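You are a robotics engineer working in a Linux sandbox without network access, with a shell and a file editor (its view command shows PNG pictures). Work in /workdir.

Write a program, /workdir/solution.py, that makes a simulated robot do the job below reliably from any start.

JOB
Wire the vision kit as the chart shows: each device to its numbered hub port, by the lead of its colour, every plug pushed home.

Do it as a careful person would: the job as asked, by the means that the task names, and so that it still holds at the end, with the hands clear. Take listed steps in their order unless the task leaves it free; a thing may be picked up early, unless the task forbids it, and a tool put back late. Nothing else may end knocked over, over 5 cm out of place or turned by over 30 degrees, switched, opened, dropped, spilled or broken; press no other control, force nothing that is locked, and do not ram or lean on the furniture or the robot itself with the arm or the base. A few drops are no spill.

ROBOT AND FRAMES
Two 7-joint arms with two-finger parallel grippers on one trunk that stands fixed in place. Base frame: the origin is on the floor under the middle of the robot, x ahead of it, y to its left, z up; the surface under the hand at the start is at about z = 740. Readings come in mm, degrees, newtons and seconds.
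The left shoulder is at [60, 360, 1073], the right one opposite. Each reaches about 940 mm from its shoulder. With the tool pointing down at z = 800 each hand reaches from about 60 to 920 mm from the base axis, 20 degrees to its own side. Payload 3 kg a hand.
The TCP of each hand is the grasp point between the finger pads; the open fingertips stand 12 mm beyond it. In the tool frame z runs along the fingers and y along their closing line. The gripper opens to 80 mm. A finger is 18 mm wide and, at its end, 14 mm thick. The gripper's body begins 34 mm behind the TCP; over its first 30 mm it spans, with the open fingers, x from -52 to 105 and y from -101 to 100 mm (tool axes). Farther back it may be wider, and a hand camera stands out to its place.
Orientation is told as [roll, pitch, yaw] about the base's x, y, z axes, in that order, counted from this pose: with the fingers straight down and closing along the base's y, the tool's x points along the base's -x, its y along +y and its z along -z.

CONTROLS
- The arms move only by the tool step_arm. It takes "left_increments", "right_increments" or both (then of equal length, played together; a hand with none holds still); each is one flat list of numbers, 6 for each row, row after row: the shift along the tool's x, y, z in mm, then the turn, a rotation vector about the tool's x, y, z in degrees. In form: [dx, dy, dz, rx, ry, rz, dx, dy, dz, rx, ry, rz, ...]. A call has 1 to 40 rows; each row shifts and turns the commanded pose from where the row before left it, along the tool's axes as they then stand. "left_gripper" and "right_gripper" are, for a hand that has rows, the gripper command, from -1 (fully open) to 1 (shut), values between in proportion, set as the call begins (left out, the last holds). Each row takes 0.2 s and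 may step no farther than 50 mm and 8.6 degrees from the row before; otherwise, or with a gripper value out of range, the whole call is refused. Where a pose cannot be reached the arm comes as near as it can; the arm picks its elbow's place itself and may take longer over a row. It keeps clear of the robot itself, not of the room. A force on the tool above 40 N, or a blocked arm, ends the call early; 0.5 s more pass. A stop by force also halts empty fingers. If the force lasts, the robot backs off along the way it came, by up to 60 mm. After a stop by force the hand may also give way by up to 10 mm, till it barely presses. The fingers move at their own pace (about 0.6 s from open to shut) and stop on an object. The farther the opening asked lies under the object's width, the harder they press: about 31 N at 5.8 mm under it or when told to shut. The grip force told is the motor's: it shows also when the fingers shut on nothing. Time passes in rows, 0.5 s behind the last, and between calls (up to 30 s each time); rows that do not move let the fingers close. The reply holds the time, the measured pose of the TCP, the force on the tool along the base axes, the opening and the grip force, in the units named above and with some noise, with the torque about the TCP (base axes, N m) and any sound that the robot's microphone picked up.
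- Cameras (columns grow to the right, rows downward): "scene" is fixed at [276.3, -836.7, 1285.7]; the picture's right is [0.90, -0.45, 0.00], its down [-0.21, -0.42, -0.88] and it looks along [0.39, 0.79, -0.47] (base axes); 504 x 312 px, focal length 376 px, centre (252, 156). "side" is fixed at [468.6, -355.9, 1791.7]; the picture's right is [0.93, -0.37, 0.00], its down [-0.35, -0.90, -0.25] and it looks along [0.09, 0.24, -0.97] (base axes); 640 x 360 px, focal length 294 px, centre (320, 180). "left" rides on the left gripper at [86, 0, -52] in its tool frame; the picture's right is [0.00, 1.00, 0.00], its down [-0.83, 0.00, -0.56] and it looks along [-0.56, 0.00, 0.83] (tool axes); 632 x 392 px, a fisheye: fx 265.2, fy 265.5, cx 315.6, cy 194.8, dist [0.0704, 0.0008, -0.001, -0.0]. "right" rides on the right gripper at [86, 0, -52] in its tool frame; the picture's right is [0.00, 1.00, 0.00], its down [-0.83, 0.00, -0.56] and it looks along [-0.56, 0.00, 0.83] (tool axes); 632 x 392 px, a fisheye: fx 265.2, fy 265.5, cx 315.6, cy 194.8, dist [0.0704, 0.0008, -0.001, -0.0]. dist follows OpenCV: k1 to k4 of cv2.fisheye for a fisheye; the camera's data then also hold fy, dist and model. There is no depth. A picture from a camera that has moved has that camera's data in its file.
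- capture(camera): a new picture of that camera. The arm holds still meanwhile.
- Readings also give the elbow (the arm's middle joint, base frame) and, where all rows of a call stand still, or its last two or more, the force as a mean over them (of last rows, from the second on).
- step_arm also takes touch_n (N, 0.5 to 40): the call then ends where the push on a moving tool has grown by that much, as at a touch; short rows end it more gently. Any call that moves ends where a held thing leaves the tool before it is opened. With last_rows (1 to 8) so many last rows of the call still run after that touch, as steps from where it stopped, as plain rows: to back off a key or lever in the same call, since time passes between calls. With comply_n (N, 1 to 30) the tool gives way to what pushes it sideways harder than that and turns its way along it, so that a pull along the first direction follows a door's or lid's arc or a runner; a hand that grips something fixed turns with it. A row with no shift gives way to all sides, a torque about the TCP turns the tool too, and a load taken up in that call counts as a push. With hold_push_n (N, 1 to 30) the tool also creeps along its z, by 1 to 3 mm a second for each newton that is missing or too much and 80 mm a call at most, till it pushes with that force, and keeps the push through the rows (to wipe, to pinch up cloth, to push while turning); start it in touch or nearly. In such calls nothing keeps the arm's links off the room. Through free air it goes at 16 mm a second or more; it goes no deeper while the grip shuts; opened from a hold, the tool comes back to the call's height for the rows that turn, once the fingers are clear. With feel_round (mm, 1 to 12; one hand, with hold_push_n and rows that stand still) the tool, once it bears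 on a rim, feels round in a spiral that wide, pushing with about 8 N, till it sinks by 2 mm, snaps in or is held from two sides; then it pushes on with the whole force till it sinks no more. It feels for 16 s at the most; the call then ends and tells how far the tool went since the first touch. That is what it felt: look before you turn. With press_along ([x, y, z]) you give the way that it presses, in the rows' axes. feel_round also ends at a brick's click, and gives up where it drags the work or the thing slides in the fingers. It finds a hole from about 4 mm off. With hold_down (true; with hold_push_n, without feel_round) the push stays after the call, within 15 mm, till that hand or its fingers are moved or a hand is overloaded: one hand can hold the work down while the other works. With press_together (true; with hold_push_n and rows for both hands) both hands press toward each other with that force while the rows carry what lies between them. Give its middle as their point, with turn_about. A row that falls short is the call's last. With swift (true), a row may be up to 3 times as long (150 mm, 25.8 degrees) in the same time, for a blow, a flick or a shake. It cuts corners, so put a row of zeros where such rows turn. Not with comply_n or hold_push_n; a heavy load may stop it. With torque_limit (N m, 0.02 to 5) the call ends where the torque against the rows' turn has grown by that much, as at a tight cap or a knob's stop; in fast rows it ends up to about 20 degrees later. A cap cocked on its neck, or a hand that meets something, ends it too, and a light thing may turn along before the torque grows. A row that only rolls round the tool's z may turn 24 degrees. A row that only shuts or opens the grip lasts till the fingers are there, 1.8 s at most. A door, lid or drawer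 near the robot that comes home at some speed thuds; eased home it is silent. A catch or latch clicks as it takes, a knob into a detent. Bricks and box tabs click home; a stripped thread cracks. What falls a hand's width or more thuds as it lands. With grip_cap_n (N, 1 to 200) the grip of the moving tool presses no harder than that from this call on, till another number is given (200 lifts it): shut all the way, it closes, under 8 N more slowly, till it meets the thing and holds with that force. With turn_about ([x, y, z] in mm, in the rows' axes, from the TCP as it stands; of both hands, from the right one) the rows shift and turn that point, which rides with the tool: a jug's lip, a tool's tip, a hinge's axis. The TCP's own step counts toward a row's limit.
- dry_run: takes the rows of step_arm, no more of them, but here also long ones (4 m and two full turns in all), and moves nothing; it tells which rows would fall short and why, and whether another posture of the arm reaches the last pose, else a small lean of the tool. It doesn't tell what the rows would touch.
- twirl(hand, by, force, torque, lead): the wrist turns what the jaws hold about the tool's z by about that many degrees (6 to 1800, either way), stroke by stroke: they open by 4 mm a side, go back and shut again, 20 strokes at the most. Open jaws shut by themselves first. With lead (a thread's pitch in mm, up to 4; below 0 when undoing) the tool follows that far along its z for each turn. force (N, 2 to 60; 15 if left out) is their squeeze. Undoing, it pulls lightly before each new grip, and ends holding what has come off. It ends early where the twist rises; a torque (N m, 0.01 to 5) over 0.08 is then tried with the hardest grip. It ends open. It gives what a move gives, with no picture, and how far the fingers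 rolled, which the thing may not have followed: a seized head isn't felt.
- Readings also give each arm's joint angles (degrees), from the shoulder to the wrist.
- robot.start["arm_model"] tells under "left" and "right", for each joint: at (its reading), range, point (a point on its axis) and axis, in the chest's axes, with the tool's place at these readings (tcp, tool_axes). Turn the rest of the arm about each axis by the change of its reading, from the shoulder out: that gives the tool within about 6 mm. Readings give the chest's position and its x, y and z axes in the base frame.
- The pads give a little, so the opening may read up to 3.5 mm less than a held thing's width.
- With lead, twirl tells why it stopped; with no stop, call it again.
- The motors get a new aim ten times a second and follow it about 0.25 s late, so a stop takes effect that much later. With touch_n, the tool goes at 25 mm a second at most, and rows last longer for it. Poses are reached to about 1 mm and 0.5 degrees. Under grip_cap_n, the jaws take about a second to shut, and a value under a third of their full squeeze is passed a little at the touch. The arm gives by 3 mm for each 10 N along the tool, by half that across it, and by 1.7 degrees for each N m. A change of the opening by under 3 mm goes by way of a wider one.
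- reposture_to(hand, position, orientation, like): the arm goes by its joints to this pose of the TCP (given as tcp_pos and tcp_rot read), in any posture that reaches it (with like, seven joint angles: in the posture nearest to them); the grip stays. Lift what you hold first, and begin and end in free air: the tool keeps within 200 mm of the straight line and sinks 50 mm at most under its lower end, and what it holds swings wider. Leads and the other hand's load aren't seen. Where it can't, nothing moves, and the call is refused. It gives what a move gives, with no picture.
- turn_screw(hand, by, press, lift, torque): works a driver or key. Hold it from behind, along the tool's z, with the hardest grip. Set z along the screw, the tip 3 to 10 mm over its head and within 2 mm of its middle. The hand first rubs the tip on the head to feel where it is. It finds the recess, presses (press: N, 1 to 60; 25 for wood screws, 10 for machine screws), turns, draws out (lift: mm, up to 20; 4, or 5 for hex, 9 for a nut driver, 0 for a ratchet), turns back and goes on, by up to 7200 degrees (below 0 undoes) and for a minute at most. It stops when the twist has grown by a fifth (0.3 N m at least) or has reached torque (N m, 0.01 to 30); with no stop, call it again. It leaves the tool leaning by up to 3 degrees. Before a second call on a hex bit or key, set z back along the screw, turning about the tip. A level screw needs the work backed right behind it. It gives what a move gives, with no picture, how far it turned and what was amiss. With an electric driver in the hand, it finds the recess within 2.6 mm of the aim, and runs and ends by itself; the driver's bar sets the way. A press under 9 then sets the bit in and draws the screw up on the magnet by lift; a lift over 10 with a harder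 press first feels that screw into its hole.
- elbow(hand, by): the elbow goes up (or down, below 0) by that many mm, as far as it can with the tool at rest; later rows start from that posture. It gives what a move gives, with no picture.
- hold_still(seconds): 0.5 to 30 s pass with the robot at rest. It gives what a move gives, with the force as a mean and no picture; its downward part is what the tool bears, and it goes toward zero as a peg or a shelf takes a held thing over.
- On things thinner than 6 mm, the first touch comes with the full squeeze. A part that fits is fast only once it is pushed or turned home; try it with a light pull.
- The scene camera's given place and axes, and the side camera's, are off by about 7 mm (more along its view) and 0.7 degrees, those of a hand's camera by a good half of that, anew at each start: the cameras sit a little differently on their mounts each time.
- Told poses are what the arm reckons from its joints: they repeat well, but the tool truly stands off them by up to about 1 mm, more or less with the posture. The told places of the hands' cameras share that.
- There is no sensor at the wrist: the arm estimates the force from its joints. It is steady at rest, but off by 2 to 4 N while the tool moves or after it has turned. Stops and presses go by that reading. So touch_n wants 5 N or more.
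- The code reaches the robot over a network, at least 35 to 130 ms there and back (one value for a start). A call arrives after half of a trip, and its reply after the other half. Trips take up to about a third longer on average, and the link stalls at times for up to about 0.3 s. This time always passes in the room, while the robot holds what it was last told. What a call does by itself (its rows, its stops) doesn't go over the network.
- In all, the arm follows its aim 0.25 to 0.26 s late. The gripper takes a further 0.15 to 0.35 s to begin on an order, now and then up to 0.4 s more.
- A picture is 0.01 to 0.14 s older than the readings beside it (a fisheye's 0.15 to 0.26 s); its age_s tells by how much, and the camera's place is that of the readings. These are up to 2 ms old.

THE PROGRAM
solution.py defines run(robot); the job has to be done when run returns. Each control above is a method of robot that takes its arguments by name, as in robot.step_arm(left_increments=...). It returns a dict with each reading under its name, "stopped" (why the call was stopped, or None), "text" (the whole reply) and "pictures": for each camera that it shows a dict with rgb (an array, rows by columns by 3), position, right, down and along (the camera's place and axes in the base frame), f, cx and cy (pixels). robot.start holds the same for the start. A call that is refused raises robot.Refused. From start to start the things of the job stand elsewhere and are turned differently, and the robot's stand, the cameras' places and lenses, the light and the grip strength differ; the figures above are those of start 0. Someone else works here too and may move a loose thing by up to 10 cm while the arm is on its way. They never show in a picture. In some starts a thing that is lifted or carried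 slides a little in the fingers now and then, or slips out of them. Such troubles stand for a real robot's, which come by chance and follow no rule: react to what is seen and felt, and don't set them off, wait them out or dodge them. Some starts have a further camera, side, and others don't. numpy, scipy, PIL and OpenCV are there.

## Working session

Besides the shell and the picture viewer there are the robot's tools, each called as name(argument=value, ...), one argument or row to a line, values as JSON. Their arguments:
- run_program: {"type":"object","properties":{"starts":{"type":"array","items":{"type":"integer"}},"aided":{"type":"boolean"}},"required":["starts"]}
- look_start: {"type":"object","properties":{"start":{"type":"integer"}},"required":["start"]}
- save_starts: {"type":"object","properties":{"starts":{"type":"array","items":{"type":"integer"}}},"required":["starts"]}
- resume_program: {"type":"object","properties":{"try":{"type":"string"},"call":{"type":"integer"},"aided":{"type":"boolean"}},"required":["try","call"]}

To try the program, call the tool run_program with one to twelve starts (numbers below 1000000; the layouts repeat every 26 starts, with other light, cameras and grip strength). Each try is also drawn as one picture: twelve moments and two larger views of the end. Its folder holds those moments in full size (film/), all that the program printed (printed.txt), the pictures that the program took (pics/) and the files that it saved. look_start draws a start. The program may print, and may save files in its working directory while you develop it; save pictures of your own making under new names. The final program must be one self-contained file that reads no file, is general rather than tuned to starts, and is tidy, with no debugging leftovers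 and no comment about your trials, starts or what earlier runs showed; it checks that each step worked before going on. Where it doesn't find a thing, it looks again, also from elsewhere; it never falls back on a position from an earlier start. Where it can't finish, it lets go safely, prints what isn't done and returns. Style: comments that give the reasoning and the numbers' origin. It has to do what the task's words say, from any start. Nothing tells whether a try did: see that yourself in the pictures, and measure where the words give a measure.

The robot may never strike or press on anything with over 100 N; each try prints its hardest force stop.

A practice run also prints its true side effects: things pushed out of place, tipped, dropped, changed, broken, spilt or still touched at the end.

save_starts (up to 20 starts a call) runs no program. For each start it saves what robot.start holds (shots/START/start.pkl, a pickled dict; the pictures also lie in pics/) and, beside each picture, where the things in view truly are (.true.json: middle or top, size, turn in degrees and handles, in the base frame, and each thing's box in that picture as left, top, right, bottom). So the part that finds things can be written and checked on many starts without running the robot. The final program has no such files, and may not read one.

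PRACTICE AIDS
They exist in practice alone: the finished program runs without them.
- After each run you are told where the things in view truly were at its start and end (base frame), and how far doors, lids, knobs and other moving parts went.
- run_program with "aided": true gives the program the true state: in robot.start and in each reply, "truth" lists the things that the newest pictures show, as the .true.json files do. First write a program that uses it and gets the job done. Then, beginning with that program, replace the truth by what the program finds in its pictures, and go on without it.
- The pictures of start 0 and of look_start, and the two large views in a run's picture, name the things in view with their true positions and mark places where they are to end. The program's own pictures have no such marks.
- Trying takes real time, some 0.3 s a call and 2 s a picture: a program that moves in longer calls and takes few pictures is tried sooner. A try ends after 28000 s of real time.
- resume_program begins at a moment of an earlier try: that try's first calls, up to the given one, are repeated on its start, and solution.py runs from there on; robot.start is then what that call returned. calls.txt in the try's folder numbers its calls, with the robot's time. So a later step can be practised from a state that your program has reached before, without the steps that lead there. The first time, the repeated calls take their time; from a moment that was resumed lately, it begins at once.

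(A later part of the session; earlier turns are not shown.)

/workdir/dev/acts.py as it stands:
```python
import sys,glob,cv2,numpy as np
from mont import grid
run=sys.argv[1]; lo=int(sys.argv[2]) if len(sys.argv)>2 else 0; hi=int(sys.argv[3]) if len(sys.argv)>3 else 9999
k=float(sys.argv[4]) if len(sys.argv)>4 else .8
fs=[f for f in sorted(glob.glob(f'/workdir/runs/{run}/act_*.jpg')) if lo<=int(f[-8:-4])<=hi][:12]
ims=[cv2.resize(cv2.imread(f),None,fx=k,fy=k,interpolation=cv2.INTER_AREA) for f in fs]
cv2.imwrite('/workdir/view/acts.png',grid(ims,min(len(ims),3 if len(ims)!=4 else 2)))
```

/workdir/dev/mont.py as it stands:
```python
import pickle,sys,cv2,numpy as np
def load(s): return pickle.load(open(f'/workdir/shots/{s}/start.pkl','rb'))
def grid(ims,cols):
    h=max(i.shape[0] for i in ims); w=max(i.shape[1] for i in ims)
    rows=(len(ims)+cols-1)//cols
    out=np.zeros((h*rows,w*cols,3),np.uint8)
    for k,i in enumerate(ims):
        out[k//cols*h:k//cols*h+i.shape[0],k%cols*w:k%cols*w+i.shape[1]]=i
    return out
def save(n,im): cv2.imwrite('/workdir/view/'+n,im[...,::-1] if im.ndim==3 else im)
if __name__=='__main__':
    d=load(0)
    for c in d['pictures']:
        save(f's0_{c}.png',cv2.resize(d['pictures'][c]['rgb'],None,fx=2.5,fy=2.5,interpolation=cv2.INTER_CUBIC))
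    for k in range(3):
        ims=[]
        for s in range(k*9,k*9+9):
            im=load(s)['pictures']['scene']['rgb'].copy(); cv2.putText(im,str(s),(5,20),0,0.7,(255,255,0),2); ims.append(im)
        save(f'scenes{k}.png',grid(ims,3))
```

View /workdir/runs/016_start10/film.png

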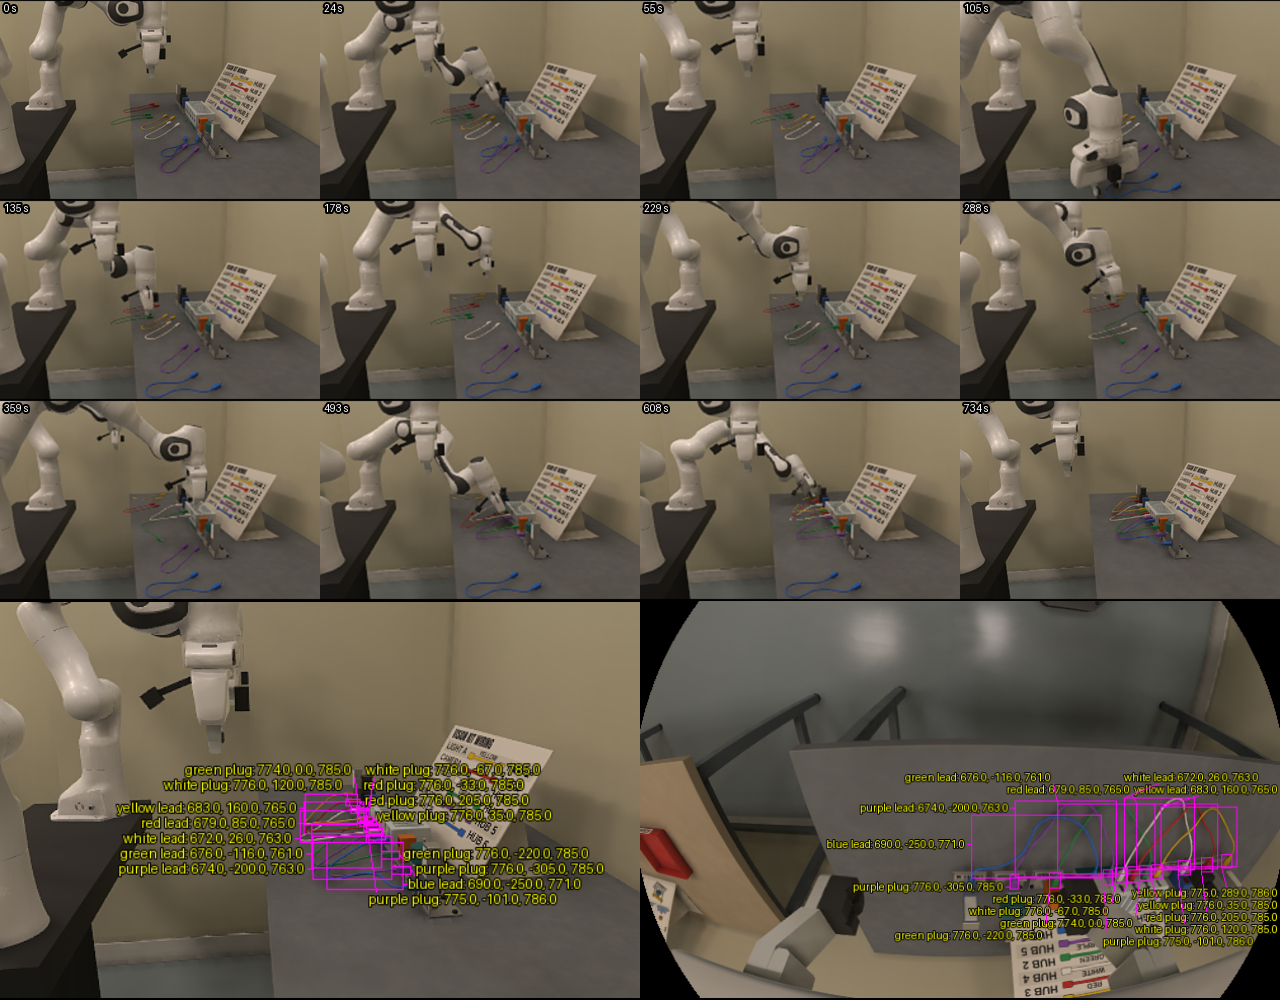

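```bash
cd /workdir/dev && grep -n -B14 -A8 'pop' ../runs/016_start10/log.txt | cut -c1-220; python3 acts.py 016_start10 100 240
```

```text
70-[137 233s]     green [(-0.34, 18, -199, 20, 2, 5), (1.0, -167, -29, 7, 69, 0), (0.24, 27, -187, 13, 4, 12), (-0.4, 17, -198, 21, 3, 6), (-0.34, -44, -172, 30, 178, -42)] [190]
71-[137 233s]     plans [(0.0, 'HUB 2', False)] [(3.3, 'HUB 2', -28)]
72-[137 233s] ACT 137 green HUB 2 right c3.3 [-168.9  -33.3   16.1] yaw 105 tilt 25 open 41.12 -> [-38.5  51.   54.6] 0 z 80.0
73-[139 239s]     hover 3.13 0.0 0.0
74-[141 242s]     down [-0.1 -0.3  0.2] [ 0.8 -0.4 -1. ]
75-[142 244s]     grip 12.0 41.2 [-0.1 -0.3  0.4] [ 1.4 -0.6 -0.7]
76-[146 256s]     push [ 0.4 -0.6  1. ] 12.0 [ 0.6  0.1 -1.8] [[6.5, 0.3, 0.7]]
77-[148 259s] order ['white', 'purple', 'red', 'yellow', 'blue']
78-[155 265s]     white [(0.93, -18, -4, 7, 49, 1), (0.94, -26, 54, 7, 43, 1)] [185, 225]
79-[155 265s]     plans [(0.0, 'INFEED', False), (2.9, 'HUB 4', True)] [(11.1, 'tow', -3)]
80-[155 265s] ACT 155 white tow right c11.1 [-100.9  -81.9   15. ] yaw 26 tilt 12 open 18.0 -> [-197.6 -134.3   15. ] 18 z 50.0
81-[157 273s]     hover 1.83 0.0 0.0
82-[159 277s]     down [ 0.1  0.3 -0.3] [ 1.5  1.2 -0.7]
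83-[160 278s]     grip 2.2 41.4 [ 0.2  0.3 -0.4] [ 1.4  1.5 -0.7]
84:[161 281s]    ! step_arm pop 
85-[161 281s]     carried 2.2
86-[166 288s] order ['white', 'purple', 'red', 'yellow', 'blue']
87-[173 295s]     fills OUTFEED 0.94 0.0
88-[173 295s] LOST OUTFEED
89-[173 295s]     white [(0.36, -12, -333, 150, -47, -1), (1.0, -93, -87, 7, 23, 0), (1.0, -126, -24, 8, 29, 1), (-0.91, -277, -69, 203, 123, -25)] [185, 165]
90-[173 295s]     plans [(0.0, 'INFEED', False), (2.4, 'HUB 4', True)] [(0.4, 'INFEED', -24)]
91-[173 295s] ACT 173 white INFEED left c0.4 [-133.2  -28.6   16.9] yaw 29 tilt 25 open 26.0 -> [-38.5 170.   54.6] 0 z 200.0
92-[176 304s]     hover 3.01 0.0 0.0
```

View /workdir/view/acts.png

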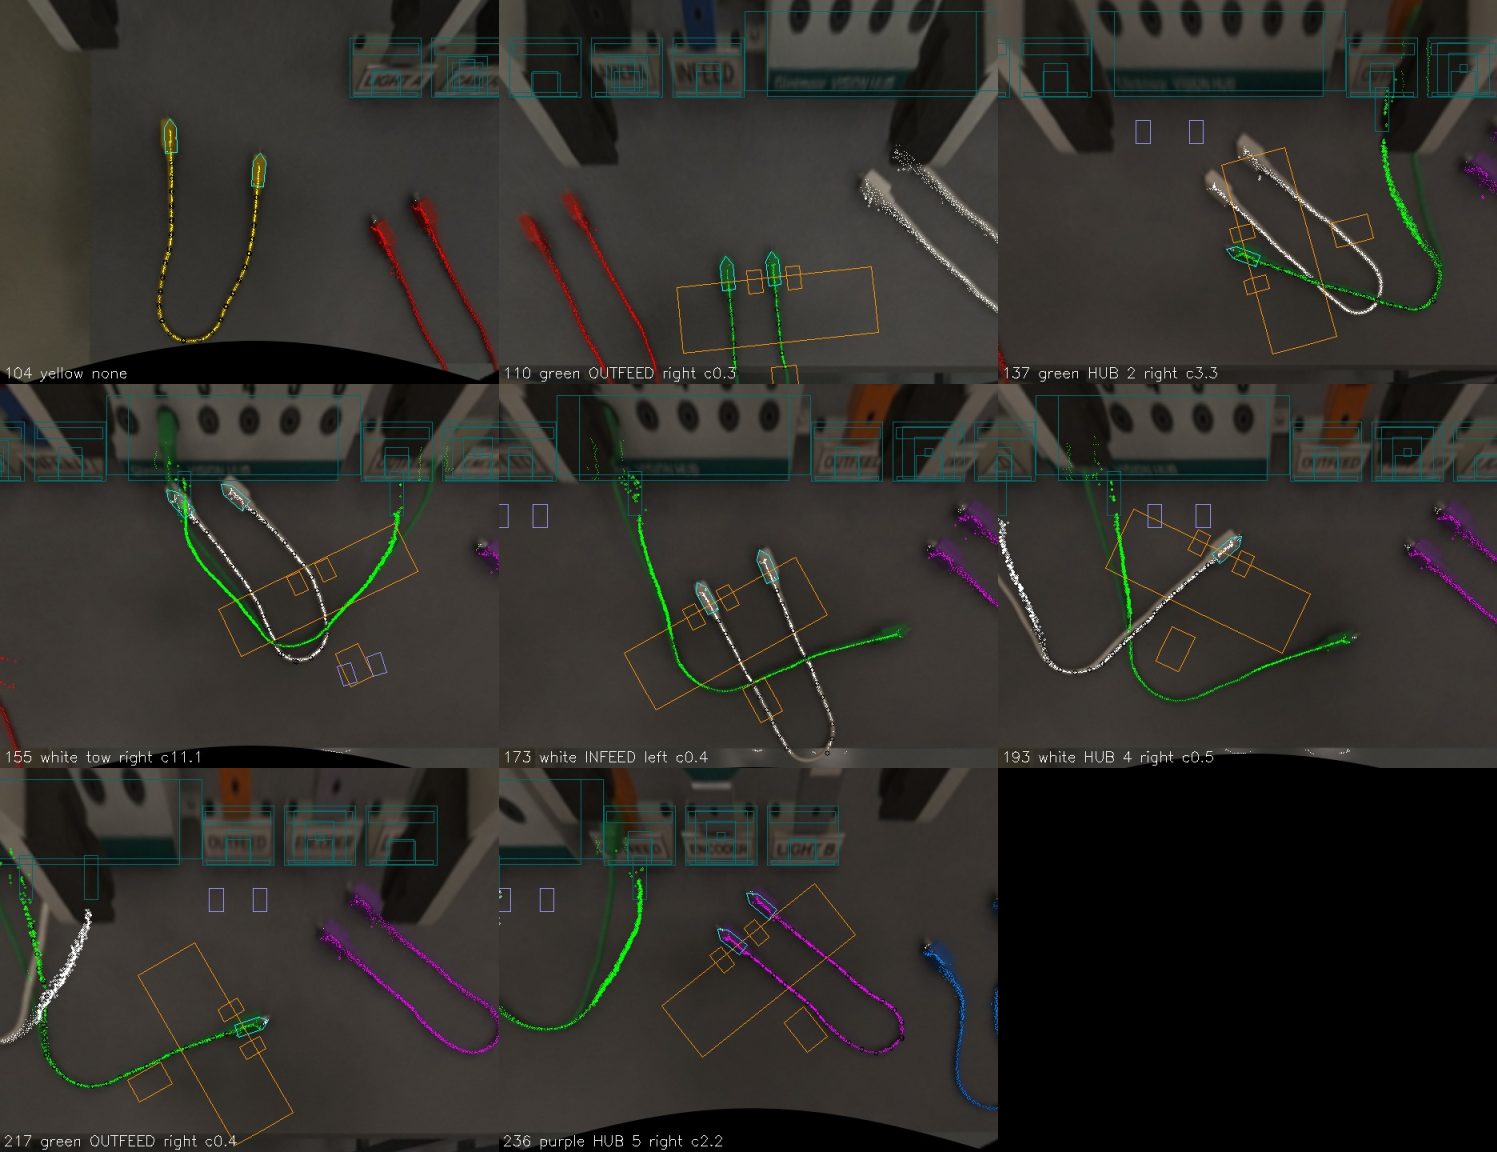

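```bash
cd /workdir/dev && python3 acts.py 016_start4 110 345
```

```text
(no output)
```

View /workdir/view/acts.png

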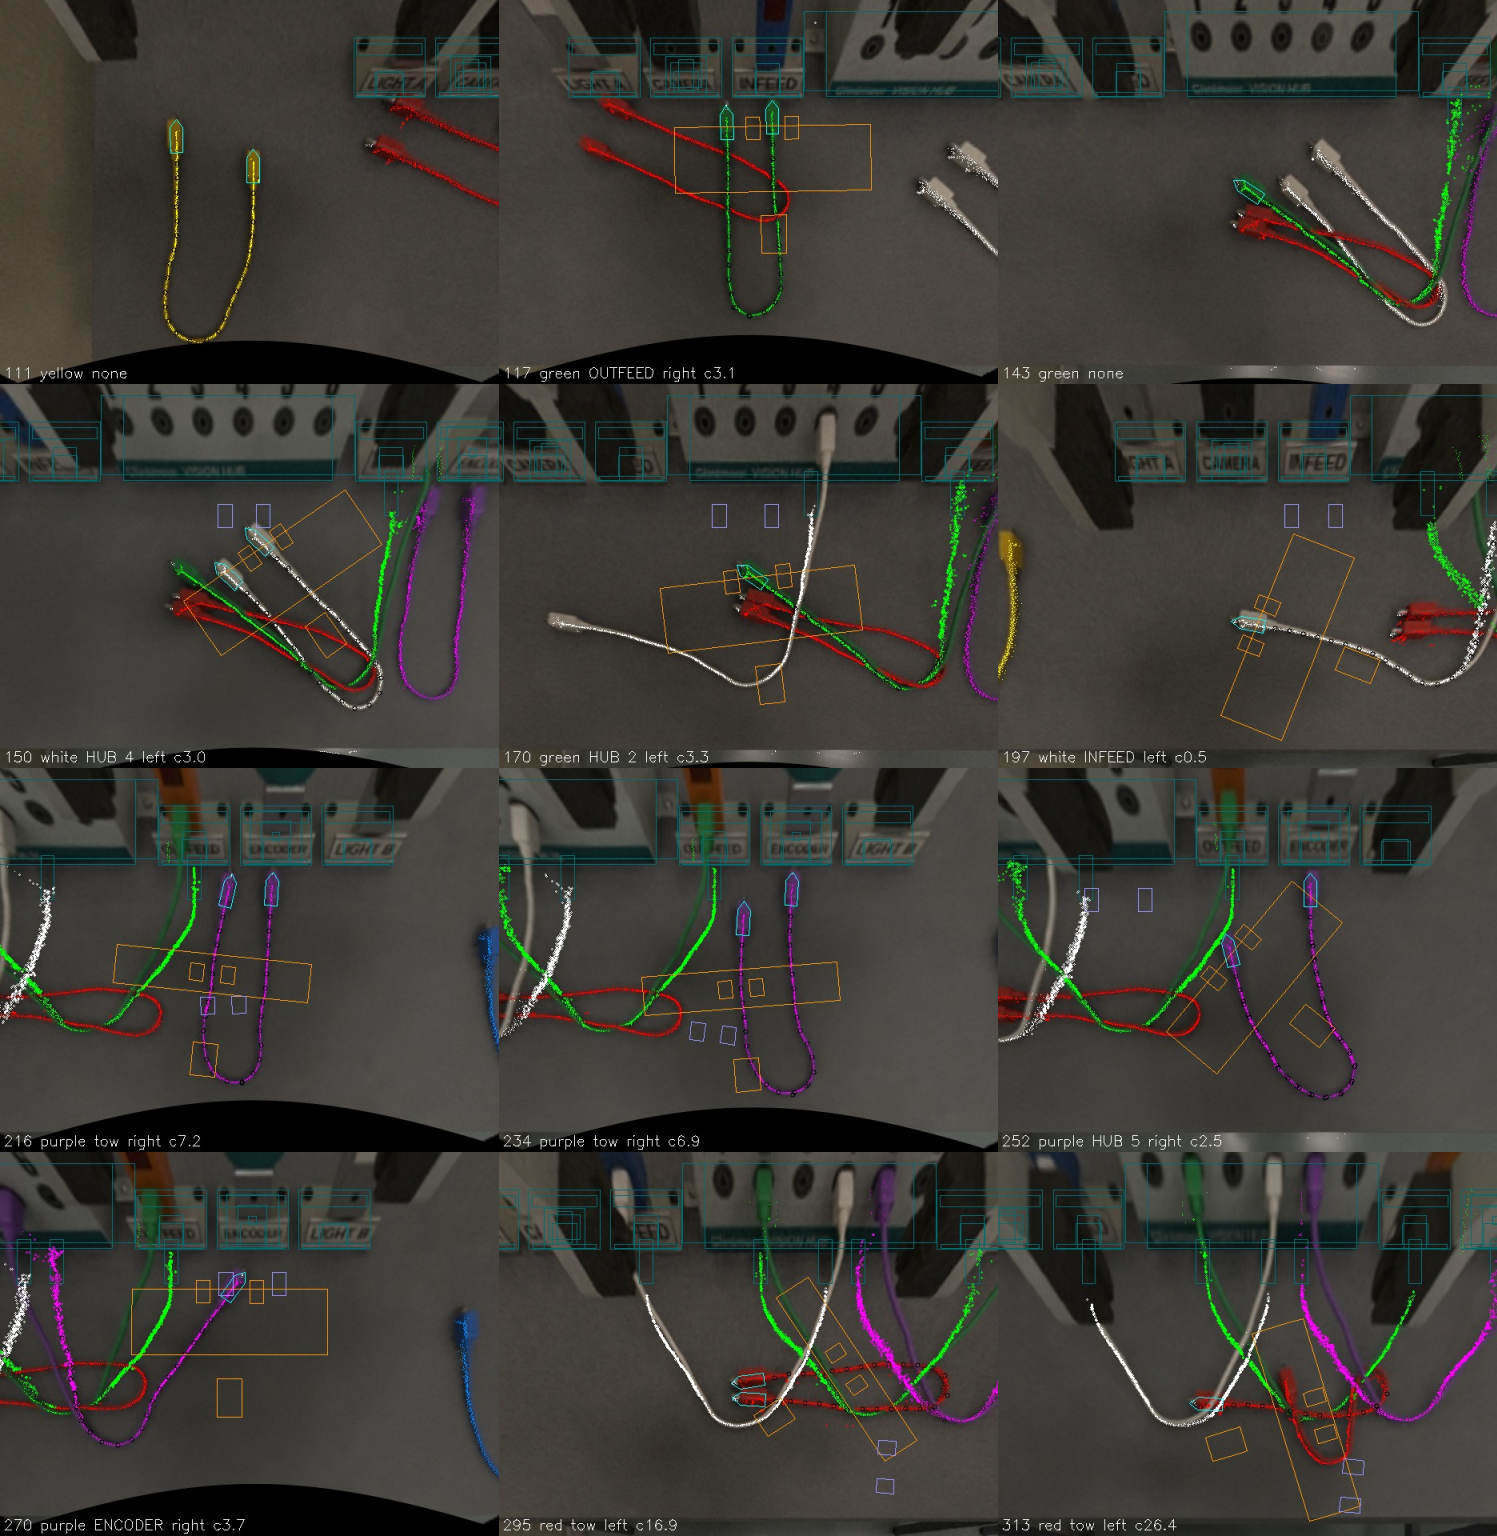

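```bash
cd /workdir/dev && python3 acts.py 016_start20 110 320 0.7 && cp ../view/acts.png ../view/acts1.png && python3 acts.py 016_start20 316 700 0.7
```

```text
(no output)
```

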